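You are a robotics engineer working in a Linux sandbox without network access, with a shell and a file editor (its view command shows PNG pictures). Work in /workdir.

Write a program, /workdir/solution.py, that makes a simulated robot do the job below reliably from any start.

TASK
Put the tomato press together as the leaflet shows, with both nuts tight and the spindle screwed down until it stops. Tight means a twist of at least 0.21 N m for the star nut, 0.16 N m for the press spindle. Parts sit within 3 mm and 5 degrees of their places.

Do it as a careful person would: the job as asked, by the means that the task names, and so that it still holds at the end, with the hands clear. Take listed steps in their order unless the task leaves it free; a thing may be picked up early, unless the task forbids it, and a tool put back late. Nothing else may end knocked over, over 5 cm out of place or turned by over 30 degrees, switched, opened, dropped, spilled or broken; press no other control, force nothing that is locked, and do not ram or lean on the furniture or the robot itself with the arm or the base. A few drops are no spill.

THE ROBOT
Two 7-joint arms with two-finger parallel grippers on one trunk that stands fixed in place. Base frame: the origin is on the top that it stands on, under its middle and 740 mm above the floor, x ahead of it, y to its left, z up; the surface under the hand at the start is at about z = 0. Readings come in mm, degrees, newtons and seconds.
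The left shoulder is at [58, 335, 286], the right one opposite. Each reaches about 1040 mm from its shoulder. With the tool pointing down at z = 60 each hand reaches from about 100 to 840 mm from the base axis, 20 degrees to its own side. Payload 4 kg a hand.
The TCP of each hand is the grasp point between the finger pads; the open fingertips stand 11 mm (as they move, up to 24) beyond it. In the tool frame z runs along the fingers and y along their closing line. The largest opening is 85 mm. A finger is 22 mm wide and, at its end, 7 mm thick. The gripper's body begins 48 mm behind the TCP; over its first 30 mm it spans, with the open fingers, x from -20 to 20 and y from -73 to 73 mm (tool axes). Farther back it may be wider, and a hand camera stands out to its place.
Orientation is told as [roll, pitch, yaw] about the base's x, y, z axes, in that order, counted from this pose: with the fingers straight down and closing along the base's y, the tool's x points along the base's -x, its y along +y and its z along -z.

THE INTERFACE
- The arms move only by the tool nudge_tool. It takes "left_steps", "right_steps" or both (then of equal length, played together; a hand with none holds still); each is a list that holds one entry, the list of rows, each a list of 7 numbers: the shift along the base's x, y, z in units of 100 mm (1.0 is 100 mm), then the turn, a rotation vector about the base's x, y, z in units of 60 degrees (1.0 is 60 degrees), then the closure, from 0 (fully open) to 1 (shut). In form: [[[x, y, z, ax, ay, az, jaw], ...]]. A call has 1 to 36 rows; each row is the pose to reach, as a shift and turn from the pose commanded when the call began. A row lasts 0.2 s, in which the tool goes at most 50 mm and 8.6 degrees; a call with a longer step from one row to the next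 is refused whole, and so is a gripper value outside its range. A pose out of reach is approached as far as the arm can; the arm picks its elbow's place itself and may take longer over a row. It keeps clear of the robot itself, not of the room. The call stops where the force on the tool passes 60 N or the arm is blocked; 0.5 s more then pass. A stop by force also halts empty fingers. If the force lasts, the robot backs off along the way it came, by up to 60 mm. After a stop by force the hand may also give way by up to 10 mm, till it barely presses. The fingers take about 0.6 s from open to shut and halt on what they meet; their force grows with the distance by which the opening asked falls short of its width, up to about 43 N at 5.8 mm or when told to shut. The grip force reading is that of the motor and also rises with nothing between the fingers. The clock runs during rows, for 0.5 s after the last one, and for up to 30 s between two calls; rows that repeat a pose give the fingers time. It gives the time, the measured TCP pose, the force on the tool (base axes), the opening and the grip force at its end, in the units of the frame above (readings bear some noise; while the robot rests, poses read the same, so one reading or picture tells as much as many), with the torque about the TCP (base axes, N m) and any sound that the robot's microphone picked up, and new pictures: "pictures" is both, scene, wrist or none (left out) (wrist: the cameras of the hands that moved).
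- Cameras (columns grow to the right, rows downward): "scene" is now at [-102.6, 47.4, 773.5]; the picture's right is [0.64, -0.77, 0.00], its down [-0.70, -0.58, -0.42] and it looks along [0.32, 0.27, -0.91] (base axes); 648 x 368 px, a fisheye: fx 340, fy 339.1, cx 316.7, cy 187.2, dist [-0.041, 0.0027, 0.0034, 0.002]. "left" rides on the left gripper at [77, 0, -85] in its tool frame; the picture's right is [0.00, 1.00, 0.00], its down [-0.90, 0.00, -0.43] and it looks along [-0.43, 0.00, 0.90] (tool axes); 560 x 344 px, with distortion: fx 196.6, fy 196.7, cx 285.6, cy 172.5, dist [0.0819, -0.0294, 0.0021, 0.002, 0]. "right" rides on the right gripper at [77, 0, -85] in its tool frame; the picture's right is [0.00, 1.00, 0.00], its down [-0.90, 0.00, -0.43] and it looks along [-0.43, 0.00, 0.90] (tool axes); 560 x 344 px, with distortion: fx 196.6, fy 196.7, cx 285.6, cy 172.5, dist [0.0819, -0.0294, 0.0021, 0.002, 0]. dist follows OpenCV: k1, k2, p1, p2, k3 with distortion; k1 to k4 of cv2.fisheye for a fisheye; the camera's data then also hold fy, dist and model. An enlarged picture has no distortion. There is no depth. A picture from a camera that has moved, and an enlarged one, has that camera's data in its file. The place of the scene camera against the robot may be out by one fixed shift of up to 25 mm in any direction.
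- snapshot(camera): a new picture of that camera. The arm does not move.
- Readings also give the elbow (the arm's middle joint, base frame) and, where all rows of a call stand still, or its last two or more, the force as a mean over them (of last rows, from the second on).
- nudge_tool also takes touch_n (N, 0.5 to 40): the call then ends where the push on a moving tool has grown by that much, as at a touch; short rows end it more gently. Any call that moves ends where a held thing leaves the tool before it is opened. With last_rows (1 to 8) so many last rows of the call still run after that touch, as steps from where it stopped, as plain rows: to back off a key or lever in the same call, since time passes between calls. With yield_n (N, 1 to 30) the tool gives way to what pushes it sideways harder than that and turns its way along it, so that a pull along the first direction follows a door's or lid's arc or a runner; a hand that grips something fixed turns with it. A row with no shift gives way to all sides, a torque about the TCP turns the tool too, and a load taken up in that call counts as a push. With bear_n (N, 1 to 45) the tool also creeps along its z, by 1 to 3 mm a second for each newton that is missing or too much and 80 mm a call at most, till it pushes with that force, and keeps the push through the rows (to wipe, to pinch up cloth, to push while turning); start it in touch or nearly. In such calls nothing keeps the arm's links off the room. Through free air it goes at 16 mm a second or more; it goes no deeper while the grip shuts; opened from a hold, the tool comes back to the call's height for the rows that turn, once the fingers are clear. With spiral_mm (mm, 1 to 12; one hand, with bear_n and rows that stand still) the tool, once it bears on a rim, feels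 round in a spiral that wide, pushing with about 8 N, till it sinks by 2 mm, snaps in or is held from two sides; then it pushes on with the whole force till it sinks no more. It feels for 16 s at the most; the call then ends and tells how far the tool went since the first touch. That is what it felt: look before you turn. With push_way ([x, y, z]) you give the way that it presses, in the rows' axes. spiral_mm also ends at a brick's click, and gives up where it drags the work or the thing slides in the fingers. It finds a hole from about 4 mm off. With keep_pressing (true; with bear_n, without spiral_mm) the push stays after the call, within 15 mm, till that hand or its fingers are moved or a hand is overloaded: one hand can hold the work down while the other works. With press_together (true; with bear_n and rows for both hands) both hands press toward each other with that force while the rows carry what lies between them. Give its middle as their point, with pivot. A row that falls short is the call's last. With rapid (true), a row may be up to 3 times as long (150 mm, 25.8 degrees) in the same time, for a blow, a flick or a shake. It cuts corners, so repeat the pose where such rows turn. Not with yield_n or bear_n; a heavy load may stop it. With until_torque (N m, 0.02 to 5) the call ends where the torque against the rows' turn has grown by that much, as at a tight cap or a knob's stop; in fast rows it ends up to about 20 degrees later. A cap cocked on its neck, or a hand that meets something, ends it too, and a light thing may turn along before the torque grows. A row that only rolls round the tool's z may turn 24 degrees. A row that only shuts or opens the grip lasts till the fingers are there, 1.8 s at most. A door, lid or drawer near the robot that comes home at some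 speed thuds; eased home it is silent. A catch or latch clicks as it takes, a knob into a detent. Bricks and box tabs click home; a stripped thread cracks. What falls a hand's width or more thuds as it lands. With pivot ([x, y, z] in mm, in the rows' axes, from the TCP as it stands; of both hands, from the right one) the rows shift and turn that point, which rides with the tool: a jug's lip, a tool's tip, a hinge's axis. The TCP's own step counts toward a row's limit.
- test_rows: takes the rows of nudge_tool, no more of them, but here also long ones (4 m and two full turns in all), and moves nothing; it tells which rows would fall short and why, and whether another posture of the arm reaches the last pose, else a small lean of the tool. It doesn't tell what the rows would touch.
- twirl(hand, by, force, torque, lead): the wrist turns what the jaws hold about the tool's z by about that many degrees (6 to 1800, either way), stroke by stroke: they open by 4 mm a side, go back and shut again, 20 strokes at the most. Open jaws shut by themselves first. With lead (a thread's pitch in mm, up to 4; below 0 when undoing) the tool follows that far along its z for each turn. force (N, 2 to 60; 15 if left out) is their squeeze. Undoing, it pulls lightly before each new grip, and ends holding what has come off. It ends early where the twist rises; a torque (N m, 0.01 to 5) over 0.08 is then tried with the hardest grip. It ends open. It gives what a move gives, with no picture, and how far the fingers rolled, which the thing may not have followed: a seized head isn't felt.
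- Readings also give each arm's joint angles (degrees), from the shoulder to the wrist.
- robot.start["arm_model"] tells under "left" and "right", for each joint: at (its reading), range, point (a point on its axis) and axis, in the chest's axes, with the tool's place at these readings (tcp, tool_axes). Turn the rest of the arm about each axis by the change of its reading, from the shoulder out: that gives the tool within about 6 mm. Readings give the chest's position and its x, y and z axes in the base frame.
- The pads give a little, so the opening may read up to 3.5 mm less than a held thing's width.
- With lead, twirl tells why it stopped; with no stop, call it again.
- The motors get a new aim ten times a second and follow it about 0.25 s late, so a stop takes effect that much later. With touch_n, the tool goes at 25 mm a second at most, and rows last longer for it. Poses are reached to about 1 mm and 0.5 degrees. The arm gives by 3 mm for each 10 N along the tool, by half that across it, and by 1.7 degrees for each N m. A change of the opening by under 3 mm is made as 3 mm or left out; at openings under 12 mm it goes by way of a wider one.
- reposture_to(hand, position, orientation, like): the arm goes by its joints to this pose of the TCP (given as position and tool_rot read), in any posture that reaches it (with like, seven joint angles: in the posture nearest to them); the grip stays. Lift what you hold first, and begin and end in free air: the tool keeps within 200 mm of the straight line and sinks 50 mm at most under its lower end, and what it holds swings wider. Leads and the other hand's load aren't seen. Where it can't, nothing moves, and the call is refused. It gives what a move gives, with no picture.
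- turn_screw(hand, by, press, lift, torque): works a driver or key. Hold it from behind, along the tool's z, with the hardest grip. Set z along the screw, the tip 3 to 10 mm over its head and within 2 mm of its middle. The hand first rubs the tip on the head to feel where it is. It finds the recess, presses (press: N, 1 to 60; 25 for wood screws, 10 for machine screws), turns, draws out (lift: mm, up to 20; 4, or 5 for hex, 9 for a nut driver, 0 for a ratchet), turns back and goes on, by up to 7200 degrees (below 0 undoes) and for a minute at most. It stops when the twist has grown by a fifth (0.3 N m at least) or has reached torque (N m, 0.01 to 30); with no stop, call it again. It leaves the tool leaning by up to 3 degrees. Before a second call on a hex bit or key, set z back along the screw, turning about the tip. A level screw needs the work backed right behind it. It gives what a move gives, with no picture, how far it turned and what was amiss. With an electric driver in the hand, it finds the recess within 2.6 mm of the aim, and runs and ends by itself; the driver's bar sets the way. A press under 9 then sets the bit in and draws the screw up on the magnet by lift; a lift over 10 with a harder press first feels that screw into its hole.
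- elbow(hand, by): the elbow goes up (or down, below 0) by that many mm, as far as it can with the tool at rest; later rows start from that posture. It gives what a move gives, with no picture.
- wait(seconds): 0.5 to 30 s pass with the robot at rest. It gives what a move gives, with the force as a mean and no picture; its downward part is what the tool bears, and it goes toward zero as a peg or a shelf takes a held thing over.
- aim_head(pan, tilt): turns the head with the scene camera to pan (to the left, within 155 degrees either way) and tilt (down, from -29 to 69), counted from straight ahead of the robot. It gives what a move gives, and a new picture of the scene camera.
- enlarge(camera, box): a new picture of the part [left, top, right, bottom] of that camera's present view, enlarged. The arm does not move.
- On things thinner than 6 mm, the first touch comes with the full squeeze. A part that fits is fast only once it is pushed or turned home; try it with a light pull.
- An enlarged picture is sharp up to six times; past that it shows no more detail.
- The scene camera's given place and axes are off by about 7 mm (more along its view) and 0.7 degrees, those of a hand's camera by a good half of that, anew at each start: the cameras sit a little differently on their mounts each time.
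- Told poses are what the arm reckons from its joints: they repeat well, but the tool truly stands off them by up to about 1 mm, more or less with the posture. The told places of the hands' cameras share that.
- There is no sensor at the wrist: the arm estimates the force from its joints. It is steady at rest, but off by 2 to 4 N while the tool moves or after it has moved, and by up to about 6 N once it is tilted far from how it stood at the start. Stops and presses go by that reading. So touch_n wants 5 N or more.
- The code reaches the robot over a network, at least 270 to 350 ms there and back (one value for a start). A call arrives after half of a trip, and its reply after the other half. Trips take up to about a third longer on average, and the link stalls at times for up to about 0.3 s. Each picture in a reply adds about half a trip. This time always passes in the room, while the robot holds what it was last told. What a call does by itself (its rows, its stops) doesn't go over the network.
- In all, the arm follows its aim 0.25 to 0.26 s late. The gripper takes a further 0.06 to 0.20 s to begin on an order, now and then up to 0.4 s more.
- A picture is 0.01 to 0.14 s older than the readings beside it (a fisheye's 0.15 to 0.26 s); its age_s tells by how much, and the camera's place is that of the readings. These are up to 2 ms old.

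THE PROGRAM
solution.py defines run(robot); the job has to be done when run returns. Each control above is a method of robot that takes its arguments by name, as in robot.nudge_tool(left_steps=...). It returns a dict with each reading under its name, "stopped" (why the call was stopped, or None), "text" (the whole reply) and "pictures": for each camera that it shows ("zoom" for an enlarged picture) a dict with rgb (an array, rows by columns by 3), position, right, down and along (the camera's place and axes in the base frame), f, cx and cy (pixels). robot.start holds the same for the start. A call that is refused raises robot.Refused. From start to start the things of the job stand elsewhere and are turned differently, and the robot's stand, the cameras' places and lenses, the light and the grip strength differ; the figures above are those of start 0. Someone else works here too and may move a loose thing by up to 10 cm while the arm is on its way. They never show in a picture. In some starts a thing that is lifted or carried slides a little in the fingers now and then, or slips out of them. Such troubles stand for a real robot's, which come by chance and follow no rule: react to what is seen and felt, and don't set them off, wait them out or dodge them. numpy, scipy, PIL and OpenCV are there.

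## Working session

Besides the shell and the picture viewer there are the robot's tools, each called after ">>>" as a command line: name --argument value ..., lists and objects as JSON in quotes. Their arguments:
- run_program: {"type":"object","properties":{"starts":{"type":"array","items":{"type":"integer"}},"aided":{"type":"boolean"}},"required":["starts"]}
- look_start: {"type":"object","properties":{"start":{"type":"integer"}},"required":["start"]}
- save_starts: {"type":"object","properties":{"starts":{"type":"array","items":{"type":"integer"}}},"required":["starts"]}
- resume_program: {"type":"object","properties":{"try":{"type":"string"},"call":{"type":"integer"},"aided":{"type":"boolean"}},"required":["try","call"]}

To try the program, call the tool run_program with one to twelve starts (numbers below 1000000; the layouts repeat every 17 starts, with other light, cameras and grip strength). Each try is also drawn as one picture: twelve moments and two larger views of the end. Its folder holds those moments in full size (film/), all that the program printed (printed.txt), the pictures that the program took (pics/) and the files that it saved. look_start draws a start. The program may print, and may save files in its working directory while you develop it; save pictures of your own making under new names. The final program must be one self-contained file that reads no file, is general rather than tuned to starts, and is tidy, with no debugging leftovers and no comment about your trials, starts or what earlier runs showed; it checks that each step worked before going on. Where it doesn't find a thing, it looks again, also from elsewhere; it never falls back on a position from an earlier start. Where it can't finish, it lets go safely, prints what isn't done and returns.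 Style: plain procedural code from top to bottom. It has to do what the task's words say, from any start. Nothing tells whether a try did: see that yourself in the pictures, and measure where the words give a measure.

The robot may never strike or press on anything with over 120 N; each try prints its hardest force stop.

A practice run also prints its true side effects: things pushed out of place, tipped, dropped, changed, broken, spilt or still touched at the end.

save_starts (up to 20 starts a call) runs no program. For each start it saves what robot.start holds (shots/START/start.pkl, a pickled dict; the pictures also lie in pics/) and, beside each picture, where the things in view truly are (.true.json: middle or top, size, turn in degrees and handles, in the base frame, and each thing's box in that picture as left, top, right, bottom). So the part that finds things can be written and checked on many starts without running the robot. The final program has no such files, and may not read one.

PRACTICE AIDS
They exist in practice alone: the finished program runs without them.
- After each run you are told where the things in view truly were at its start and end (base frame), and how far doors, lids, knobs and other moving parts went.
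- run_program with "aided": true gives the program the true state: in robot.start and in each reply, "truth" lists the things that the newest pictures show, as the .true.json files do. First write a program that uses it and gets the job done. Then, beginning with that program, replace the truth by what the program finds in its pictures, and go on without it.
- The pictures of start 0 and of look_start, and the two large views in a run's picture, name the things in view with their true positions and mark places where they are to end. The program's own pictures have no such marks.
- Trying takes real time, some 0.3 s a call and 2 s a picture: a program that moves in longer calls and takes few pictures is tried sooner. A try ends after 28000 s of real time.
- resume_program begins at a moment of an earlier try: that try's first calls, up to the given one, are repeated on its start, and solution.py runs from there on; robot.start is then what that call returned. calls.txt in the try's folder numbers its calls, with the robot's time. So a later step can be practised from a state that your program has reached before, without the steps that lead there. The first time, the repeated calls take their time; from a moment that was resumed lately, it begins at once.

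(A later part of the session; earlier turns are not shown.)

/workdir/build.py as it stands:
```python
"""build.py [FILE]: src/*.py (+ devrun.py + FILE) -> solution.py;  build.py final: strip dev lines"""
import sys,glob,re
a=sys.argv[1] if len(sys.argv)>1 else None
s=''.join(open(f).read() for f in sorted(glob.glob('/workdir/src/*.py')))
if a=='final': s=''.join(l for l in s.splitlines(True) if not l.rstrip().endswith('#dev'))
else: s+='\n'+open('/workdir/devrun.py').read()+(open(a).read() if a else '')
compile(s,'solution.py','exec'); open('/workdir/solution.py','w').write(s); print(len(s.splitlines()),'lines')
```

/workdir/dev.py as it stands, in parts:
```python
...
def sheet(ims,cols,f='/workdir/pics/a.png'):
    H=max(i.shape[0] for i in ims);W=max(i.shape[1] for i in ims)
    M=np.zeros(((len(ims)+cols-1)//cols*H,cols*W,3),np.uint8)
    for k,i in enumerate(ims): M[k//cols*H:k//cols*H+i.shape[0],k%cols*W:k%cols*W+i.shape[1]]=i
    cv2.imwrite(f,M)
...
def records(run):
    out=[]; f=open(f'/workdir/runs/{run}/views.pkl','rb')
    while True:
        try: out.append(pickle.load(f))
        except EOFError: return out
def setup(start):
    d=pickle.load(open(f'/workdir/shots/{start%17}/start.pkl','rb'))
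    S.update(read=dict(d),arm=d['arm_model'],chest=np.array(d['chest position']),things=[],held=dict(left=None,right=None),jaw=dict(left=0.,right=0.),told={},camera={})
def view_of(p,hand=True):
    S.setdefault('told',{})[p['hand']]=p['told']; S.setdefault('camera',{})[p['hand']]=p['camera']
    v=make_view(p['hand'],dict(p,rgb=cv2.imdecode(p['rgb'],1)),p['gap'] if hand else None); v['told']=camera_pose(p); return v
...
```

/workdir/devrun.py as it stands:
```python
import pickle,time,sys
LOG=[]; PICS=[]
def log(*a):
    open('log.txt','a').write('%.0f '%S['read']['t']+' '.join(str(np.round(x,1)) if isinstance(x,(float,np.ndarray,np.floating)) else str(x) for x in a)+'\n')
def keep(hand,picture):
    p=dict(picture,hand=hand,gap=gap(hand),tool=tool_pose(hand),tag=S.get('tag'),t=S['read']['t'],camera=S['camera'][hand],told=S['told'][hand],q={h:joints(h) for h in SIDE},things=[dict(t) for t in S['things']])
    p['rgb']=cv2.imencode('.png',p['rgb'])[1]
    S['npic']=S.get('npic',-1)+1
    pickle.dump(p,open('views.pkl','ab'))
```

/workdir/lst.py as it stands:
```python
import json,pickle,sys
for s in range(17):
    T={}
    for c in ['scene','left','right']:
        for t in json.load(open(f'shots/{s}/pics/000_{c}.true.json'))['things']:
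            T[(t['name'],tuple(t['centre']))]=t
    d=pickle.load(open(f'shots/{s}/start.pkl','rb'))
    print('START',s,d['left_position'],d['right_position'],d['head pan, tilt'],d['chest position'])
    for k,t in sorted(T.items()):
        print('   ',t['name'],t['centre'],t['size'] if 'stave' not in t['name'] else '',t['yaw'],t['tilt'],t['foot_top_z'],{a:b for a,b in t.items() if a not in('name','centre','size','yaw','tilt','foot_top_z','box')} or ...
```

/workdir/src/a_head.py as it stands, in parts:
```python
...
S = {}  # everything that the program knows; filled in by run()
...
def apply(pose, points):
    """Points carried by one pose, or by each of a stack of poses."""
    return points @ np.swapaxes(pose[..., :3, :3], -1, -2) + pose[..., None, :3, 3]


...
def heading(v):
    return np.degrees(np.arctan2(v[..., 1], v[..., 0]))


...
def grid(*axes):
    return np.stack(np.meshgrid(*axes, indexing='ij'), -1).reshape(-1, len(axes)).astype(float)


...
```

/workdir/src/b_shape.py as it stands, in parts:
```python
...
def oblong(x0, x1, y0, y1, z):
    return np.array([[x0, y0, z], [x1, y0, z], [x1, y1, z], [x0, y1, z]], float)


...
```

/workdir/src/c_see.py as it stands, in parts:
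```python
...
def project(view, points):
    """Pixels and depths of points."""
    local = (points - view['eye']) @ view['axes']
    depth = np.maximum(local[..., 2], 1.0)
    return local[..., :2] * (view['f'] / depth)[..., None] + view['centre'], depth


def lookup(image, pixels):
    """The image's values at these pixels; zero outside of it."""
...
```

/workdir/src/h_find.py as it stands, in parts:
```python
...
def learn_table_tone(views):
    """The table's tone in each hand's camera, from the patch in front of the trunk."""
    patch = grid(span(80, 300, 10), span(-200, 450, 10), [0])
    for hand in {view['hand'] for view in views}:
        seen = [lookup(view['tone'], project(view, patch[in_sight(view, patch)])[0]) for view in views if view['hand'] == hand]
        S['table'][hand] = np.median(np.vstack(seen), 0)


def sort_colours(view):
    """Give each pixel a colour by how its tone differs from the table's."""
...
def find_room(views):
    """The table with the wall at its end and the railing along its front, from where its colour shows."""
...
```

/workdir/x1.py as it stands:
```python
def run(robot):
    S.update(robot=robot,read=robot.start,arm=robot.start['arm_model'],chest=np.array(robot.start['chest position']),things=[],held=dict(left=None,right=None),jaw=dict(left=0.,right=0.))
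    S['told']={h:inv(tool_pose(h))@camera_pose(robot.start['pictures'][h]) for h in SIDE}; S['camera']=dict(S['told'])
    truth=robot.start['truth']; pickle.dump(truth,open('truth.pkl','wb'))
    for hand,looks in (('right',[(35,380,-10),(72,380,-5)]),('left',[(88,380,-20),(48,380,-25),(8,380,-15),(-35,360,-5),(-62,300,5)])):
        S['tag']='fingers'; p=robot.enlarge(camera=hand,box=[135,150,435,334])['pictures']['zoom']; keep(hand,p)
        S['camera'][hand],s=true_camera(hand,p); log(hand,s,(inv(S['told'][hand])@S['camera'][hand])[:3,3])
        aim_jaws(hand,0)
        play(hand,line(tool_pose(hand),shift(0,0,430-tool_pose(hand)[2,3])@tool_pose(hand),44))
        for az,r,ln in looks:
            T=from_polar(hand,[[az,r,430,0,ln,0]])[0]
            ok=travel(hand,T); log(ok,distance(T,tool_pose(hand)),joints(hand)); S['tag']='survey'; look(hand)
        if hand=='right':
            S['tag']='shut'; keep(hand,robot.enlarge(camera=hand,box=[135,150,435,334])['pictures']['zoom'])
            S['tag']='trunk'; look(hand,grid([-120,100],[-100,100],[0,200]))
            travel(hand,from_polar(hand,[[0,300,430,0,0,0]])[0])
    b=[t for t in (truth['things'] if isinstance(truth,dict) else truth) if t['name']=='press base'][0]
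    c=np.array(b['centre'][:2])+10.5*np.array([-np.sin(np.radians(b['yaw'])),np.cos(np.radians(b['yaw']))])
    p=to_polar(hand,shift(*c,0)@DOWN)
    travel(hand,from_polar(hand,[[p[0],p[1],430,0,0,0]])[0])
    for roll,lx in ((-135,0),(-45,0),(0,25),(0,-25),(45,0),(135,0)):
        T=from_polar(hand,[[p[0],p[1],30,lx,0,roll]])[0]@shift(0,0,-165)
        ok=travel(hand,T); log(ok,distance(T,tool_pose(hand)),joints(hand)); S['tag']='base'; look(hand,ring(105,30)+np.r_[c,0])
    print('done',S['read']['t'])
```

```bash
cd /workdir && sed -e "s/\[(35,380,-10),(72,380,-5)\]/[(-5,380,-20),(35,380,-10),(72,380,-5)]/" -e "s/for roll,lx in ((-135,0),(-45,0),(0,25),(0,-25),(45,0),(135,0)):/for roll,lx in ((-45,0),(45,0)):/" x1.py > x2.py && python3 build.py x2.py && python3 lst.py 2>/dev/null | sed -n 80,400p | cut -c1-90 | sed -e 's/basket //; s/\.0//g; s/^ *//' | tr '\n' ';' | sed 's/START/\nSTART/g'
```

```text
1000 lines
stave [604, 236, 5]  -166 90 [0, 10] ;press base [252, 229, 56] [302, 204, 112] -135 0 [0, 112] ;press yoke [544, 331, 32] [300, 30, 64] -148 0 [0, 64] ;pressing plate [-125, -80, 34] [101, 101, 68] 106 0 [0, 68] ;star nut [421, 136, 11] [30, 30, 22] -122 0 [0, 22] ;thrust block [49, -231, 23] [40, 40, 45] -66 0 [0, 45] ;
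START 5 [67.6, 679.9, 312.7] [376.6, 2.2, 330.2] [35.6, 68.8] [0.1, -0, 285.8];hoop [240, 280, 8] [148, 148, 16] -90 0 [0, 17] ;stave [40, 806, 5]  5 90 [0, 10] ;stave [76, 978, 5]  -150 90 [0, 10] ;stave [81, 638, 5]  91 90 [0, 10] ;stave [84, 496, 5]  -124 90 [0, 10] ;stave [300, 782, 5]  -152 90 [0, 10] ;stave [349, 1041, 5]  174 90 [0, 10] ;stave [421, 609, 5]  152 90 [0, 10] ;stave [423, 504, 5]  6 90 [0, 10] ;stave [431, 761, 5]  90 90 [0, 10] ;stave [517, 853, 5]  43 90 [0, 10] ;press base [266, 540, 56] [302, 204, 112] -90 0 [0, 112] ;press yoke [355, 820, 32] [300, 30, 64] -90 0 [0, 64] ;pressing plate [169, 80, 34] [101, 101, 68] -170 0 [0, 68] ;star nut [360, 76, 11] [30, 30, 22] 136 0 [0, 22] ;thrust block [519, 206, 23] [40, 40, 45] -10 0 [0, 45] ;
START 6 [467.7, 506.3, 290.7] [376.4, 3.3, 287.8] [41.5, 65.3] [0.1, -0, 285.9];hoop [286, 283, 8] [148, 148, 16] -98 0 [0, 17] ;stave [-4, 862, 5]  -70 90 [0, 10] ;stave [32, 511, 5]  149 90 [0, 10] ;stave [36, 658, 5]  48 90 [0, 10] ;stave [103, 884, 10]  20 90 [0, 20] ;stave [120, 782, 5]  -149 90 [0, 10] ;stave [129, 945, 5]  1 90 [0, 10] ;stave [242, 642, 5]  79 90 [0, 10] ;stave [266, 942, 5]  76 90 [0, 10] ;stave [427, 675, 5]  173 90 [0, 10] ;stave [491, 832, 5]  162 90 [0, 10] ;press base [274, 492, 56] [302, 204, 112] 178 0 [0, 112] ;press yoke [355, 770, 32] [300, 30, 64] -90 0 [0, 64] ;pressing plate [149, 13, 34] [101, 101, 68] 141 0 [0, 68] ;star nut [130, 271, 11] [30, 30, 22] 109 0 [0, 22] ;thrust block [40, 201, 23] [40, 40, 45] 168 0 [0, 45] ;
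START 7 [439.1, 610.8, 297] [375.5, 4.2, 314.7] [4.8, 65.3] [0, -0, 285.7];hoop [117, 189, 8] [148, 148, 16] -131 0 [0, 17] ;stave [370, 568, 5]  46 90 [0, 10] ;stave [373, 137, 5]  -121 90 [0, 10] ;stave [495, 676, 5]  -32 90 [0, 10] ;stave [588, 281, 5]  -3 90 [0, 10] ;stave [625, 788, 5]  -150 90 [0, 10] ;stave [659, 536, 13]  -56 81 [-1, 27] ;stave [687, 402, 5]  -5 90 [0, 10] ;stave [711, 559, 5]  104 90 [0, 10] ;stave [817, 536, 50]  -129 0 [0, 100] ;stave [836, 580, 5]  -160 90 [0, 10] ;press base [393, 300, 56] [302, 204, 112] -135 0 [0, 112] ;press yoke [654, 435, 32] [300, 30, 64] -135 0 [0, 64] ;pressing plate [-65, 144, 34] [101, 101, 68] -135 0 [0, 68] ;star nut [326, 63, 11] [30, 30, 22] -116 0 [0, 22] ;thrust block [104, -187, 23] [40, 40, 45] 16 0 [0, 45] ;
START 8 [62.4, 676.5, 353.8] [372.2, 54.7, 285.6] [25.2, 43.1] [-0.1, 0, 285.7];hoop [214, 205, 8] [148, 148, 16] -86 0 [0, 17] ;stave [87, 593, 5]  36 90 [0, 10] ;stave [101, 465, 5]  -135 90 [0, 10] ;stave [129, 736, 5]  169 90 [0, 10] ;stave [132, 917, 5]  5 90 [0, 10] ;stave [156, 1006, 5]  124 90 [0, 10] ;stave [310, 771, 5]  170 90 [0, 10] ;stave [317, 740, 15]  23 90 [10, 20] ;stave [405, 605, 5]  175 90 [0, 10] ;stave [413, 511, 50]  168 0 [0, 100] ;stave [457, 649, 50]  104 0 [0, 100] ;press base [266, 490, 56] [302, 204, 112] -90 0 [0, 112] ;press yoke [410, 833, 32] [300, 30, 64] 87 0 [0, 64] ;pressing plate [242, 10, 34] [101, 101, 68] -155 0 [0, 68] ;star nut [384, 274, 11] [30, 30, 22] 177 0 [0, 22] ;thrust block [523, 144, 23] [40, 40, 45] 40 0 [0, 45] ;
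START 9 [380.9, 477.8, 337.7] [375.1, 22.6, 349.8] [38.3, 56.1] [0, -0.1, 285.9];hoop [198, 336, 8] [148, 148, 16] -94 0 [0, 17] ;stave [30, 1000, 5]  -134 90 [0, 10] ;stave [46, 789, 5]  -178 90 [0, 10] ;stave [99, 629, 5]  61 90 [0, 10] ;stave [107, 921, 11]  -114 90 [0, 22] ;stave [111, 873, 5]  86 90 [0, 10] ;stave [131, 969, 5]  -157 90 [0, 10] ;stave [198, 1130, 5]  21 90 [0, 10] ;stave [286, 830, 50]  -87 0 [0, 100] ;stave [315, 831, 5]  -12 90 [0, 10] ;stave [420, 672, 5]  -101 90 [0, 10] ;press base [266, 590, 56] [302, 204, 112] -90 0 [0, 112] ;press yoke [476, 969, 32] [300, 30, 64] -62 0 [0, 64] ;pressing plate [164, 151, 34] [101, 101, 68] -47 0 [0, 68] ;star nut [412, 508, 11] [30, 30, 22] -51 0 [0, 22] ;thrust block [406, 390, 23] [40, 40, 45] 50 0 [0, 45] ;
START 10 [373.8, 503.4, 319.6] [376.2, 17.9, 326.5] [47.2, 62.4] [-0.2, -0.2, 285.7];hoop [240, 330, 8] [148, 148, 16] -90 0 [0, 17] ;stave [-1, 845, 5]  7 90 [0, 10] ;stave [61, 711, 5]  37 90 [0, 10] ;stave [63, 925, 50]  -25 0 [0, 100] ;stave [64, 763, 50]  166 0 [0, 100] ;stave [95, 989, 5]  150 90 [0, 10] ;stave [95, 1054, 5]  123 90 [0, 10] ;stave [113, 797, 50]  -170 0 [0, 100] ;stave [208, 1068, 50]  -84 0 [0, 100] ;stave [279, 1082, 5]  48 90 [0, 10] ;stave [287, 793, 50]  122 0 [0, 100] ;press base [193, 593, 56] [302, 204, 112] -78 0 [0, 112] ;press yoke [402, 768, 32] [300, 30, 64] 84 0 [0, 64] ;pressing plate [149, 155, 34] [101, 101, 68] 47 0 [0, 68] ;star nut [455, 270, 11] [30, 30, 22] 159 0 [0, 22] ;thrust block [387, 99, 23] [40, 40, 45] 117 0 [0, 45] ;
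START 11 [71, 805.7, 298.9] [375.8, 17.8, 279.5] [29.4, 41.9] [-0.1, -0.2, 285.9];hoop [200, 226, 8] [148, 148, 16] -84 0 [0, 17] ;stave [0, 706, 5]  -164 90 [0, 10] ;stave [42, 905, 5]  -66 90 [0, 10] ;stave [65, 487, 5]  138 90 [0, 10] ;stave [207, 1046, 5]  -92 90 [0, 10] ;stave [313, 892, 12]  117 82 [-1, 25] ;stave [391, 974, 5]  -72 90 [0, 10] ;stave [410, 751, 5]  54 90 [0, 10] ;stave [421, 824, 10]  -134 90 [0, 20] ;stave [422, 561, 5]  57 90 [0, 10] ;stave [438, 880, 5]  85 90 [0, 10] ;press base [266, 490, 56] [302, 204, 112] -90 0 [0, 112] ;press yoke [355, 770, 32] [300, 30, 64] -90 0 [0, 64] ;pressing plate [218, 26, 34] [101, 101, 68] -20 0 [0, 68] ;star nut [326, 248, 11] [30, 30, 22] 7 0 [0, 22] ;thrust block [382, 30, 23] [40, 40, 45] -48 0 [0, 45] ;
START 12 [61.9, 676.9, 348.5] [372.3, 56.8, 332] [67.3, 57.8] [-0.1, -0.1, 285.6];hoop [224, 330, 8] [148, 148, 16] -92 0 [0, 17] ;stave [60, 764, 5]  110 90 [0, 10] ;stave [77, 875, 5]  70 90 [0, 10] ;stave [100, 814, 5]  -94 90 [0, 10] ;stave [102, 657, 5]  -68 90 [0, 10] ;stave [139, 998, 5]  -174 90 [0, 10] ;stave [252, 1087, 5]  -80 90 [0, 10] ;stave [307, 827, 5]  -1 90 [0, 10] ;stave [361, 1004, 17]  -90 90 [12, 22] ;stave [396, 845, 5]  18 90 [0, 10] ;stave [576, 794, 5]  -105 90 [0, 10] ;press base [266, 590, 56] [302, 204, 112] -90 0 [0, 112] ;press yoke [355, 870, 32] [300, 30, 64] -90 0 [0, 64] ;pressing plate [202, 92, 34] [101, 101, 68] 91 0 [0, 68] ;star nut [52, 445, 11] [30, 30, 22] 84 0 [0, 22] ;thrust block [356, 162, 23] [40, 40, 45] -51 0 [0, 45] ;
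START 13 [62.5, 676.4, 356.3] [371.3, 58.5, 301.5] [28, 54.1] [-0.1, -0.1, 285.5];hoop [373, 498, 8] [148, 148, 16] 173 0 [0, 17] ;stave [53, 858, 5]  -167 90 [0, 10] ;stave [98, 898, 11]  94 83 [0, 22] ;stave [113, 965, 5]  96 90 [0, 10] ;stave [142, 767, 5]  -39 90 [0, 10] ;stave [203, 1143, 5]  131 90 [0, 10] ;stave [247, 735, 5]  -95 90 [0, 10] ;stave [303, 858, 5]  7 90 [0, 10] ;stave [353, 835, 5]  156 90 [0, 10] ;stave [371, 765, 5]  -32 90 [0, 10] ;stave [449, 816, 5]  -176 90 [0, 10] ;press base [100, 606, 56] [302, 204, 112] 175 0 [0, 112] ;press yoke [439, 1012, 32] [300, 30, 64] -42 0 [0, 64] ;pressing plate [192, 154, 34] [101, 101, 68] -75 0 [0, 68] ;star nut [305, 290, 11] [30, 30, 22] -99 0 [0, 22] ;thrust block [435, 92, 23] [40, 40, 45] -169 0 [0, 45] ;
START 14 [62.1, 675.5, 353.8] [374.8, 38.6, 263] [75.6, 68.3] [-0.1, -0.1, 285.9];hoop [240, 330, 8] [148, 148, 16] -90 0 [0, 17] ;stave [73, 970, 5]  10 90 [0, 10] ;stave [106, 465, 5]  -152 90 [0, 10] ;stave [112, 653, 5]  110 90 [0, 10] ;stave [134, 1030, 5]  -15 90 [0, 10] ;stave [152, 853, 5]  -2 90 [0, 10] ;stave [236, 786, 31]  9 90 [26, 36] ;stave [270, 1133, 5]  42 90 [0, 10] ;stave [399, 899, 5]  -10 90 [0, 10] ;stave [409, 744, 5]  -135 90 [0, 10] ;stave [412, 664, 5]  -103 90 [0, 10] ;press base [266, 590, 56] [302, 204, 112] -90 0 [0, 112] ;press yoke [326, 909, 32] [300, 30, 64] -91 0 [0, 64] ;pressing plate [146, 176, 34] [101, 101, 68] 171 0 [0, 68] ;star nut [425, 444, 11] [30, 30, 22] -40 0 [0, 22] ;thrust block [356, 158, 23] [40, 40, 45] -59 0 [0, 45] ;
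START 15 [421.8, 623.2, 308.7] [376.4, 3.8, 289.5] [47.3, 56.6] [0, 0, 285.6];hoop [113, 139, 8] [148, 148, 16] -136 0 [0, 17] ;stave [227, 514, 5]  50 90 [0, 10] ;stave [349, 551, 5]  -95 90 [0, 10] ;stave [403, 149, 5]  -40 90 [0, 10] ;stave [447, 601, 5]  -53 90 [0, 10] ;stave [458, 694, 5]  -49 90 [0, 10] ;stave [524, 289, 5]  153 90 [0, 10] ;stave [538, 425, 5]  -71 90 [0, 10] ;stave [552, 375, 5]  -83 90 [0, 10] ;stave [582, 716, 5]  -113 90 [0, 10] ;stave [724, 640, 5]  -121 90 [0, 10] ;press base [322, 300, 56] [302, 204, 112] -135 0 [0, 112] ;press yoke [722, 436, 32] [300, 30, 64] 115 0 [0, 64] ;pressing plate [-65, 180, 34] [101, 101, 68] -148 0 [0, 68] ;star nut [77, -45, 11] [30, 30, 22] -92 0 [0, 22] ;thrust block [43, -104, 23] [40, 40, 45] -104 0 [0, 45] ;
START 16 [407.7, 632.3, 315.5] [374, 41.6, 347.6] [7, 59.5] [0.1, 0.2, 286];hoop [188, 158, 8] [148, 148, 16] -137 0 [0, 17] ;stave [317, 499, 5]  -92 90 [0, 10] ;stave [421, 515, 5]  36 90 [0, 10] ;stave [473, 579, 50]  59 0 [0, 100] ;stave [518, 205, 5]  -104 90 [0, 10] ;stave [536, 672, 5]  -41 90 [0, 10] ;stave [566, 438, 50]  113 0 [0, 100] ;stave [607, 310, 5]  -15 90 [0, 10] ;stave [651, 347, 10]  -155 90 [0, 21] ;stave [653, 726, 5]  29 90 [0, 10] ;stave [701, 404, 5]  -103 90 [0, 10] ;press base [393, 300, 56] [302, 204, 112] -135 0 [0, 112] ;press yoke [654, 435, 32] [300, 30, 64] -135 0 [0, 64] ;pressing plate [172, -151, 34] [101, 101, 68] -175 0 [0, 68] ;star nut [345, -71, 11] [30, 30, 22] 107 0 [0, 22] ;thrust block [28, 242, 23] [40, 40, 45] -5 0 [0, 45] ;
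```

>>> run_program --starts '[9,10,11,12,13,14,15,16]' --aided true

```text
start 9: the program ran to its end; ended at 50 s after 29 calls; force stops 0; side effects: none; picture: runs/010_start9/film.png
truly, at the start (base frame, mm): press base middle [266.0, 590.0, 56.0], turned -90.0 degrees; basket stave middle [46.0, 789.0, 5.0], turned -178.0 degrees; basket stave middle [286.0, 830.0, 50.0], turned -87.0 degrees; basket stave middle [198.0, 1130.0, 5.0], turned 21.0 degrees; basket stave middle [107.0, 921.0, 11.0], turned -114.0 degrees; basket stave middle [30.0, 1000.0, 5.0], turned -134.0 degrees; basket stave middle [131.0, 969.0, 5.0], turned -157.0 degrees; basket stave middle [315.0, 831.0, 5.0], turned -12.0 degrees; basket stave middle [420.0, 672.0, 5.0], turned -101.0 degrees; basket stave middle [111.0, 873.0, 5.0], turned 86.0 degrees; basket stave middle [99.0, 629.0, 5.0], turned 61.0 degrees; pressing plate middle [164.0, 151.0, 34.0], turned -47.0 degrees; thrust block middle [406.0, 390.0, 23.0], turned 50.0 degrees; basket hoop middle [198.0, 336.0, 8.0], turned -94.0 degrees; press yoke middle [476.0, 969.0, 32.0], turned -62.0 degrees; star nut middle [412.0, 508.0, 11.0], turned -51.0 degrees
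truly, at the end (base frame, mm): press base middle [266.0, 590.0, 56.0], turned -90.0 degrees; basket stave middle [46.0, 789.0, 5.0], turned -178.0 degrees; basket stave middle [286.0, 830.0, 50.0], turned -87.0 degrees; basket stave middle [198.0, 1130.0, 5.0], turned 21.0 degrees; basket stave middle [107.0, 921.0, 11.0], turned -114.0 degrees; basket stave middle [30.0, 1000.0, 5.0], turned -134.0 degrees; basket stave middle [131.0, 969.0, 5.0], turned -157.0 degrees; basket stave middle [315.0, 831.0, 5.0], turned -12.0 degrees; basket stave middle [420.0, 672.0, 5.0], turned -101.0 degrees; basket stave middle [111.0, 873.0, 5.0], turned 86.0 degrees; basket stave middle [99.0, 629.0, 5.0], turned 61.0 degrees; pressing plate middle [164.0, 151.0, 34.0], turned -47.0 degrees; thrust block middle [406.0, 390.0, 23.0], turned 50.0 degrees; basket hoop middle [198.0, 336.0, 8.0], turned -94.0 degrees; press yoke middle [476.0, 969.0, 32.0], turned -62.0 degrees; star nut middle [412.0, 508.0, 11.0], turned -51.0 degrees
done 49.8

start 10: the program ran to its end; ended at 51 s after 29 calls; force stops 0; side effects: none; picture: runs/010_start10/film.png
truly, at the start (base frame, mm): press base middle [193.0, 593.0, 56.0], turned -78.0 degrees; basket stave middle [-1.0, 845.0, 5.0], turned 7.0 degrees; basket stave middle [287.0, 793.0, 50.0], turned 122.0 degrees; basket stave middle [61.0, 711.0, 5.0], turned 37.0 degrees; basket stave middle [63.0, 925.0, 50.0], turned -25.0 degrees; basket stave middle [279.0, 1082.0, 5.0], turned 48.0 degrees; basket stave middle [64.0, 763.0, 50.0], turned 166.0 degrees; basket stave middle [95.0, 1054.0, 5.0], turned 123.0 degrees; basket stave middle [95.0, 989.0, 5.0], turned 150.0 degrees; basket stave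 middle [208.0, 1068.0, 50.0], turned -84.0 degrees; basket stave middle [113.0, 797.0, 50.0], turned -170.0 degrees; pressing plate middle [149.0, 155.0, 34.0], turned 47.0 degrees; thrust block middle [387.0, 99.0, 23.0], turned 117.0 degrees; basket hoop middle [240.0, 330.0, 8.0], turned -90.0 degrees; press yoke middle [402.0, 768.0, 32.0], turned 84.0 degrees; star nut middle [455.0, 270.0, 11.0], turned 159.0 degrees
truly, at the end (base frame, mm): press base middle [193.0, 593.0, 56.0], turned -78.0 degrees; basket stave middle [-1.0, 845.0, 5.0], turned 7.0 degrees; basket stave middle [287.0, 793.0, 50.0], turned 122.0 degrees; basket stave middle [61.0, 711.0, 5.0], turned 37.0 degrees; basket stave middle [63.0, 925.0, 50.0], turned -25.0 degrees; basket stave middle [279.0, 1082.0, 5.0], turned 48.0 degrees; basket stave middle [64.0, 763.0, 50.0], turned 166.0 degrees; basket stave middle [95.0, 1054.0, 5.0], turned 123.0 degrees; basket stave middle [95.0, 989.0, 5.0], turned 150.0 degrees; basket stave middle [208.0, 1068.0, 50.0], turned -84.0 degrees; basket stave middle [113.0, 797.0, 50.0], turned -170.0 degrees; pressing plate middle [149.0, 155.0, 34.0], turned 47.0 degrees; thrust block middle [387.0, 99.0, 23.0], turned 117.0 degrees; basket hoop middle [240.0, 330.0, 8.0], turned -90.0 degrees; press yoke middle [402.0, 768.0, 32.0], turned 84.0 degrees; star nut middle [455.0, 270.0, 11.0], turned 159.0 degrees
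done 50.6

start 11: the program ran to its end; ended at 51 s after 29 calls; force stops 0; side effects: none; picture: runs/010_start11/film.png
truly, at the start (base frame, mm): press base middle [266.0, 490.0, 56.0], turned -90.0 degrees; basket stave middle [0.0, 706.0, 5.0], turned -164.0 degrees; basket stave middle [421.0, 824.0, 10.0], turned -134.0 degrees; basket stave middle [438.0, 880.0, 5.0], turned 85.0 degrees; basket stave middle [391.0, 974.0, 5.0], turned -72.0 degrees; basket stave middle [422.0, 561.0, 5.0], turned 57.0 degrees; basket stave middle [313.0, 892.0, 12.0], turned 117.0 degrees; basket stave middle [410.0, 751.0, 5.0], turned 54.0 degrees; basket stave middle [207.0, 1046.0, 5.0], turned -92.0 degrees; basket stave middle [65.0, 487.0, 5.0], turned 138.0 degrees; basket stave middle [42.0, 905.0, 5.0], turned -66.0 degrees; pressing plate middle [218.0, 26.0, 34.0], turned -20.0 degrees; thrust block middle [382.0, 30.0, 23.0], turned -48.0 degrees; basket hoop middle [200.0, 226.0, 8.0], turned -84.0 degrees; press yoke middle [355.0, 770.0, 32.0], turned -90.0 degrees; star nut middle [326.0, 248.0, 11.0], turned 7.0 degrees
truly, at the end (base frame, mm): press base middle [266.0, 490.0, 56.0], turned -90.0 degrees; basket stave middle [0.0, 706.0, 5.0], turned -164.0 degrees; basket stave middle [421.0, 824.0, 10.0], turned -134.0 degrees; basket stave middle [438.0, 880.0, 5.0], turned 85.0 degrees; basket stave middle [391.0, 974.0, 5.0], turned -72.0 degrees; basket stave middle [422.0, 561.0, 5.0], turned 57.0 degrees; basket stave middle [313.0, 892.0, 12.0], turned 117.0 degrees; basket stave middle [410.0, 751.0, 5.0], turned 54.0 degrees; basket stave middle [207.0, 1046.0, 5.0], turned -92.0 degrees; basket stave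 middle [65.0, 487.0, 5.0], turned 138.0 degrees; basket stave middle [42.0, 905.0, 5.0], turned -66.0 degrees; pressing plate middle [218.0, 26.0, 34.0], turned -20.0 degrees; thrust block middle [382.0, 30.0, 23.0], turned -48.0 degrees; basket hoop middle [200.0, 226.0, 8.0], turned -84.0 degrees; press yoke middle [355.0, 770.0, 32.0], turned -90.0 degrees; star nut middle [326.0, 248.0, 11.0], turned 7.0 degrees
done 50.4

start 12: the program ran to its end; ended at 49 s after 29 calls; force stops 0; side effects: none; picture: runs/010_start12/film.png
truly, at the start (base frame, mm): press base middle [266.0, 590.0, 56.0], turned -90.0 degrees; basket stave middle [396.0, 845.0, 5.0], turned 18.0 degrees; basket stave middle [77.0, 875.0, 5.0], turned 70.0 degrees; basket stave middle [252.0, 1087.0, 5.0], turned -80.0 degrees; basket stave middle [102.0, 657.0, 5.0], turned -68.0 degrees; basket stave middle [361.0, 1004.0, 17.0], turned -90.0 degrees; basket stave middle [139.0, 998.0, 5.0], turned -174.0 degrees; basket stave middle [307.0, 827.0, 5.0], turned -1.0 degrees; basket stave middle [60.0, 764.0, 5.0], turned 110.0 degrees; basket stave middle [576.0, 794.0, 5.0], turned -105.0 degrees; basket stave middle [100.0, 814.0, 5.0], turned -94.0 degrees; pressing plate middle [202.0, 92.0, 34.0], turned 91.0 degrees; thrust block middle [356.0, 162.0, 23.0], turned -51.0 degrees; basket hoop middle [224.0, 330.0, 8.0], turned -92.0 degrees; press yoke middle [355.0, 870.0, 32.0], turned -90.0 degrees; star nut middle [52.0, 445.0, 11.0], turned 84.0 degrees
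truly, at the end (base frame, mm): press base middle [266.0, 590.0, 56.0], turned -90.0 degrees; basket stave middle [396.0, 845.0, 5.0], turned 18.0 degrees; basket stave middle [77.0, 875.0, 5.0], turned 70.0 degrees; basket stave middle [252.0, 1087.0, 5.0], turned -80.0 degrees; basket stave middle [102.0, 657.0, 5.0], turned -68.0 degrees; basket stave middle [361.0, 1004.0, 17.0], turned -90.0 degrees; basket stave middle [139.0, 998.0, 5.0], turned -174.0 degrees; basket stave middle [307.0, 827.0, 5.0], turned -1.0 degrees; basket stave middle [60.0, 764.0, 5.0], turned 110.0 degrees; basket stave middle [576.0, 794.0, 5.0], turned -105.0 degrees; basket stave middle [100.0, 814.0, 5.0], turned -94.0 degrees; pressing plate middle [202.0, 92.0, 34.0], turned 91.0 degrees; thrust block middle [356.0, 162.0, 23.0], turned -51.0 degrees; basket hoop middle [224.0, 330.0, 8.0], turned -92.0 degrees; press yoke middle [355.0, 870.0, 32.0], turned -90.0 degrees; star nut middle [52.0, 445.0, 11.0], turned 84.0 degrees
done 48.1

start 13: the program ran to its end; ended at 52 s after 29 calls; force stops 0; side effects: none; picture: runs/010_start13/film.png
truly, at the start (base frame, mm): press base middle [100.0, 606.0, 56.0], turned 175.0 degrees; basket stave middle [203.0, 1143.0, 5.0], turned 131.0 degrees; basket stave middle [98.0, 898.0, 11.0], turned 94.0 degrees; basket stave middle [142.0, 767.0, 5.0], turned -39.0 degrees; basket stave middle [247.0, 735.0, 5.0], turned -95.0 degrees; basket stave middle [371.0, 765.0, 5.0], turned -32.0 degrees; basket stave middle [53.0, 858.0, 5.0], turned -167.0 degrees; basket stave middle [449.0, 816.0, 5.0], turned -176.0 degrees; basket stave middle [303.0, 858.0, 5.0], turned 7.0 degrees; basket stave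 middle [113.0, 965.0, 5.0], turned 96.0 degrees; basket stave middle [353.0, 835.0, 5.0], turned 156.0 degrees; pressing plate middle [192.0, 154.0, 34.0], turned -75.0 degrees; thrust block middle [435.0, 92.0, 23.0], turned -169.0 degrees; basket hoop middle [373.0, 498.0, 8.0], turned 173.0 degrees; press yoke middle [439.0, 1012.0, 32.0], turned -42.0 degrees; star nut middle [305.0, 290.0, 11.0], turned -99.0 degrees
truly, at the end (base frame, mm): press base middle [100.0, 606.0, 56.0], turned 175.0 degrees; basket stave middle [203.0, 1143.0, 5.0], turned 131.0 degrees; basket stave middle [98.0, 898.0, 11.0], turned 94.0 degrees; basket stave middle [142.0, 767.0, 5.0], turned -39.0 degrees; basket stave middle [247.0, 735.0, 5.0], turned -95.0 degrees; basket stave middle [371.0, 765.0, 5.0], turned -32.0 degrees; basket stave middle [53.0, 858.0, 5.0], turned -167.0 degrees; basket stave middle [449.0, 816.0, 5.0], turned -176.0 degrees; basket stave middle [303.0, 858.0, 5.0], turned 7.0 degrees; basket stave middle [113.0, 965.0, 5.0], turned 96.0 degrees; basket stave middle [353.0, 835.0, 5.0], turned 156.0 degrees; pressing plate middle [192.0, 154.0, 34.0], turned -75.0 degrees; thrust block middle [435.0, 92.0, 23.0], turned -169.0 degrees; basket hoop middle [373.0, 498.0, 8.0], turned 173.0 degrees; press yoke middle [439.0, 1012.0, 32.0], turned -42.0 degrees; star nut middle [305.0, 290.0, 11.0], turned -99.0 degrees
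done 51.5

start 14: the program ran to its end; ended at 52 s after 29 calls; force stops 0; side effects: none; picture: runs/010_start14/film.png
truly, at the start (base frame, mm): press base middle [266.0, 590.0, 56.0], turned -90.0 degrees; basket stave middle [236.0, 786.0, 31.0], turned 9.0 degrees; basket stave middle [270.0, 1133.0, 5.0], turned 42.0 degrees; basket stave middle [409.0, 744.0, 5.0], turned -135.0 degrees; basket stave middle [412.0, 664.0, 5.0], turned -103.0 degrees; basket stave middle [399.0, 899.0, 5.0], turned -10.0 degrees; basket stave middle [73.0, 970.0, 5.0], turned 10.0 degrees; basket stave middle [134.0, 1030.0, 5.0], turned -15.0 degrees; basket stave middle [112.0, 653.0, 5.0], turned 110.0 degrees; basket stave middle [106.0, 465.0, 5.0], turned -152.0 degrees; basket stave middle [152.0, 853.0, 5.0], turned -2.0 degrees; pressing plate middle [146.0, 176.0, 34.0], turned 171.0 degrees; thrust block middle [356.0, 158.0, 23.0], turned -59.0 degrees; basket hoop middle [240.0, 330.0, 8.0], turned -90.0 degrees; press yoke middle [326.0, 909.0, 32.0], turned -91.0 degrees; star nut middle [425.0, 444.0, 11.0], turned -40.0 degrees
truly, at the end (base frame, mm): press base middle [266.0, 590.0, 56.0], turned -90.0 degrees; basket stave middle [236.0, 786.0, 31.0], turned 9.0 degrees; basket stave middle [270.0, 1133.0, 5.0], turned 42.0 degrees; basket stave middle [409.0, 744.0, 5.0], turned -135.0 degrees; basket stave middle [412.0, 664.0, 5.0], turned -103.0 degrees; basket stave middle [399.0, 899.0, 5.0], turned -10.0 degrees; basket stave middle [73.0, 970.0, 5.0], turned 10.0 degrees; basket stave middle [134.0, 1030.0, 5.0], turned -15.0 degrees; basket stave middle [112.0, 653.0, 5.0], turned 110.0 degrees; basket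 stave middle [106.0, 465.0, 5.0], turned -152.0 degrees; basket stave middle [152.0, 853.0, 5.0], turned -2.0 degrees; pressing plate middle [146.0, 176.0, 34.0], turned 171.0 degrees; thrust block middle [356.0, 158.0, 23.0], turned -59.0 degrees; basket hoop middle [240.0, 330.0, 8.0], turned -90.0 degrees; press yoke middle [326.0, 909.0, 32.0], turned -91.0 degrees; star nut middle [425.0, 444.0, 11.0], turned -40.0 degrees
done 51.0

start 15: the program ran to its end; ended at 51 s after 29 calls; force stops 0; side effects: none; picture: runs/010_start15/film.png
truly, at the start (base frame, mm): press base middle [322.0, 300.0, 56.0], turned -135.0 degrees; basket stave middle [724.0, 640.0, 5.0], turned -121.0 degrees; basket stave middle [552.0, 375.0, 5.0], turned -83.0 degrees; basket stave middle [524.0, 289.0, 5.0], turned 153.0 degrees; basket stave middle [349.0, 551.0, 5.0], turned -95.0 degrees; basket stave middle [227.0, 514.0, 5.0], turned 50.0 degrees; basket stave middle [458.0, 694.0, 5.0], turned -49.0 degrees; basket stave middle [538.0, 425.0, 5.0], turned -71.0 degrees; basket stave middle [582.0, 716.0, 5.0], turned -113.0 degrees; basket stave middle [447.0, 601.0, 5.0], turned -53.0 degrees; basket stave middle [403.0, 149.0, 5.0], turned -40.0 degrees; pressing plate middle [-65.0, 180.0, 34.0], turned -148.0 degrees; thrust block middle [43.0, -104.0, 23.0], turned -104.0 degrees; basket hoop middle [113.0, 139.0, 8.0], turned -136.0 degrees; press yoke middle [722.0, 436.0, 32.0], turned 115.0 degrees; star nut middle [77.0, -45.0, 11.0], turned -92.0 degrees
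truly, at the end (base frame, mm): press base middle [322.0, 300.0, 56.0], turned -135.0 degrees; basket stave middle [724.0, 640.0, 5.0], turned -121.0 degrees; basket stave middle [552.0, 375.0, 5.0], turned -83.0 degrees; basket stave middle [524.0, 289.0, 5.0], turned 153.0 degrees; basket stave middle [349.0, 551.0, 5.0], turned -95.0 degrees; basket stave middle [227.0, 514.0, 5.0], turned 50.0 degrees; basket stave middle [458.0, 694.0, 5.0], turned -49.0 degrees; basket stave middle [538.0, 425.0, 5.0], turned -71.0 degrees; basket stave middle [582.0, 716.0, 5.0], turned -113.0 degrees; basket stave middle [447.0, 601.0, 5.0], turned -53.0 degrees; basket stave middle [403.0, 149.0, 5.0], turned -40.0 degrees; pressing plate middle [-65.0, 180.0, 34.0], turned -148.0 degrees; thrust block middle [43.0, -104.0, 23.0], turned -104.0 degrees; basket hoop middle [113.0, 139.0, 8.0], turned -136.0 degrees; press yoke middle [722.0, 436.0, 32.0], turned 115.0 degrees; star nut middle [77.0, -45.0, 11.0], turned -92.0 degrees
done 50.2

start 16: the program ran to its end; ended at 51 s after 29 calls; force stops 0; side effects: none; picture: runs/010_start16/film.png
truly, at the start (base frame, mm): press base middle [393.0, 300.0, 56.0], turned -135.0 degrees; basket stave middle [566.0, 438.0, 50.0], turned 113.0 degrees; basket stave middle [653.0, 726.0, 5.0], turned 29.0 degrees; basket stave middle [536.0, 672.0, 5.0], turned -41.0 degrees; basket stave middle [473.0, 579.0, 50.0], turned 59.0 degrees; basket stave middle [518.0, 205.0, 5.0], turned -104.0 degrees; basket stave middle [651.0, 347.0, 10.0], turned -155.0 degrees; basket stave middle [701.0, 404.0, 5.0], turned -103.0 degrees; basket stave middle [317.0, 499.0, 5.0], turned -92.0 degrees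; basket stave middle [607.0, 310.0, 5.0], turned -15.0 degrees; basket stave middle [421.0, 515.0, 5.0], turned 36.0 degrees; pressing plate middle [172.0, -151.0, 34.0], turned -175.0 degrees; thrust block middle [28.0, 242.0, 23.0], turned -5.0 degrees; basket hoop middle [188.0, 158.0, 8.0], turned -137.0 degrees; press yoke middle [654.0, 435.0, 32.0], turned -135.0 degrees; star nut middle [345.0, -71.0, 11.0], turned 107.0 degrees
truly, at the end (base frame, mm): press base middle [393.0, 300.0, 56.0], turned -135.0 degrees; basket stave middle [566.0, 438.0, 50.0], turned 113.0 degrees; basket stave middle [653.0, 726.0, 5.0], turned 29.0 degrees; basket stave middle [536.0, 672.0, 5.0], turned -41.0 degrees; basket stave middle [473.0, 579.0, 50.0], turned 59.0 degrees; basket stave middle [518.0, 205.0, 5.0], turned -104.0 degrees; basket stave middle [651.0, 347.0, 10.0], turned -155.0 degrees; basket stave middle [701.0, 404.0, 5.0], turned -103.0 degrees; basket stave middle [317.0, 499.0, 5.0], turned -92.0 degrees; basket stave middle [607.0, 310.0, 5.0], turned -15.0 degrees; basket stave middle [421.0, 515.0, 5.0], turned 36.0 degrees; pressing plate middle [172.0, -151.0, 34.0], turned -175.0 degrees; thrust block middle [28.0, 242.0, 23.0], turned -5.0 degrees; basket hoop middle [188.0, 158.0, 8.0], turned -137.0 degrees; press yoke middle [654.0, 435.0, 32.0], turned -135.0 degrees; star nut middle [345.0, -71.0, 11.0], turned 107.0 degrees
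done 50.2
```

```bash
cd /workdir && cat >> dev.py <<'E'
def run_of(s): return f'009_start{s}' if s<9 else f'010_start{s}'
PAL=np.zeros((256,3),'u1'); PAL[[1,2,4,8,16,32,64]]=[(90,90,90),(0,220,255),(0,90,150),(0,0,255),(160,0,0),(255,255,255),(0,120,0)]
def survey(s):
    setup(s); S['table']={}; V=[view_of(p) for p in records(run_of(s)) if p['tag']=='survey']
    learn_table_tone(V); [sort_colours(v) for v in V]; return V
E
cat > t22.py <<'E'
from dev import *
V=survey(int(sys.argv[1]))
sheet([v['rgb'][...,::-1] for v in V]+[PAL[V[k]['colour']]*V[k]['open'][...,None] for k in (3,4,5,6)],3)
E
python3 t22.py 11
```

```text
(no output)
```

View /workdir/pics/a.png

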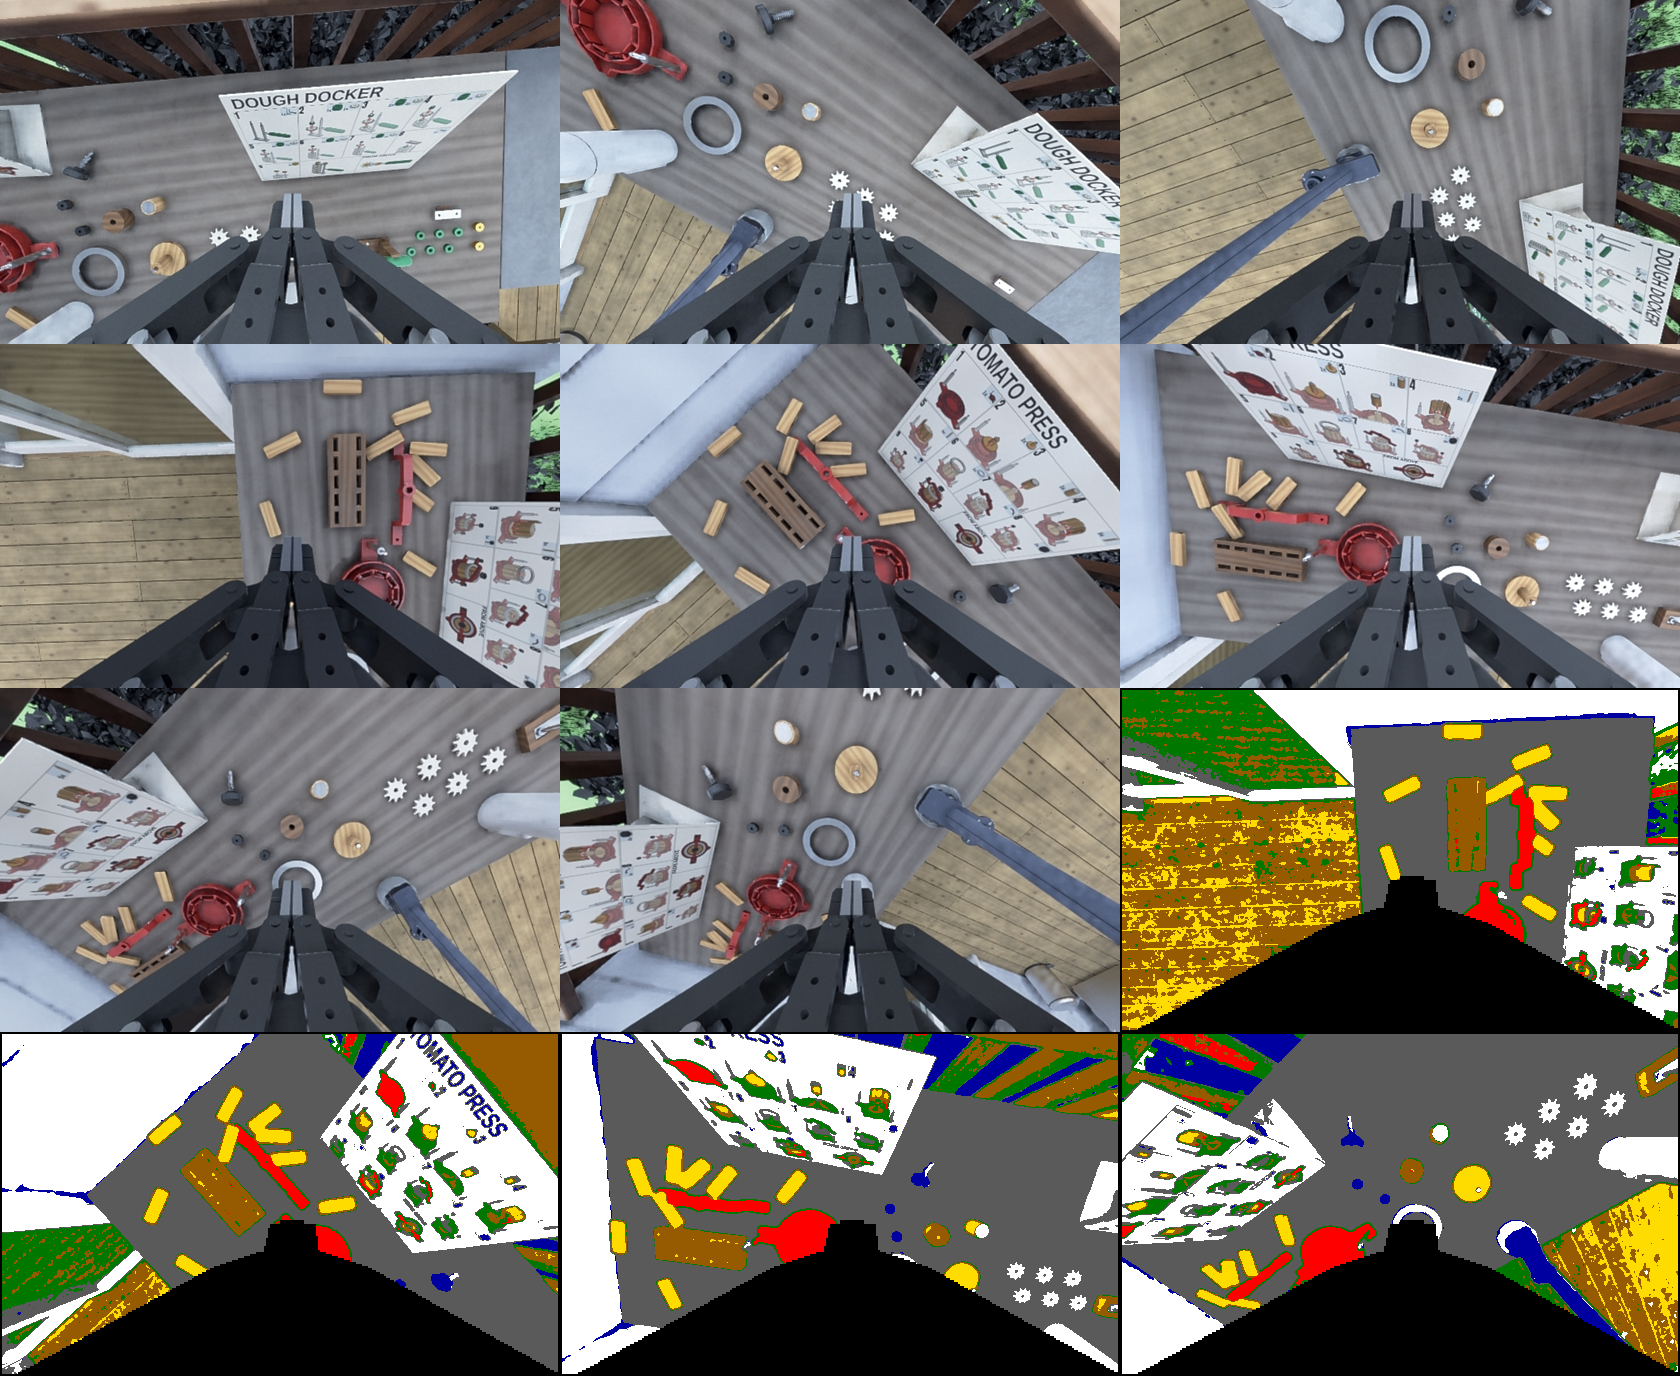

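```bash
cd /workdir && cat > t23.py <<'E'
from dev import *
ims=[]
for s in range(17):
    V=survey(s)
    axis = np.arange(-500, 1500, 5.0)
    cells = grid(axis, axis-200, [0])
    seen = np.zeros(len(cells), np.float32); tot=seen.copy()
    for view in V:
        pixels, depth = project(view, cells)
        ok=(depth > 100) & (depth < 1000)
        seen += (lookup(255 * ((view['colour'] == TABLE) & view['open']), pixels) == 255) & ok
        tot += (lookup(255 * view['open'], pixels) == 255) & ok
    im=np.dstack([(seen>0)*120+135*seen/np.maximum(tot,1)]*2+[(tot>0)*80+(seen>0)*120]).astype('u1').reshape(400,400,3).copy()
    r=find_room(V)['pose']; print(s,r[:2,3],heading(r[:,0]).round(1))
    o=apply(r,oblong(0,814,-1900,0,0)); cv2.polylines(im,[((o[:,[1,0]]+[700,500])/5).astype(int)],True,(0,255,0))
    cv2.putText(im,str(s),(5,20),0,.7,(0,255,255),2); ims.append(cv2.resize(im,None,fx=.75,fy=.75))
sheet(ims,6)
E
python3 t23.py
```

```text
0 [ -88.27 1210.71] -0.2
1 [551.56 966.12] -44.8
2 [266.72 720.52] -46.9
3 [542.79 899.49] -44.5
4 [410.43 891.37] -45.1
5 [ -93.02 1116.42] -0.1
6 [ -92.68 1070.6 ] 0.1
7 [547.61 965.46] -44.9
8 [ -89.77 1070.45] 0.0
9 [-97.25 631.66] 0.7
10 [ -91.41 1172.91] 0.0
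11 [-89.32 523.07] -0.4
12 [ -93.55 1169.71] -0.0
13 [-95.87 749.9 ] 0.1
14 [ -87.03 1166.63] -0.2
15 [483.82 962.06] -45.3
16 [548.59 960.32] -45.0
```

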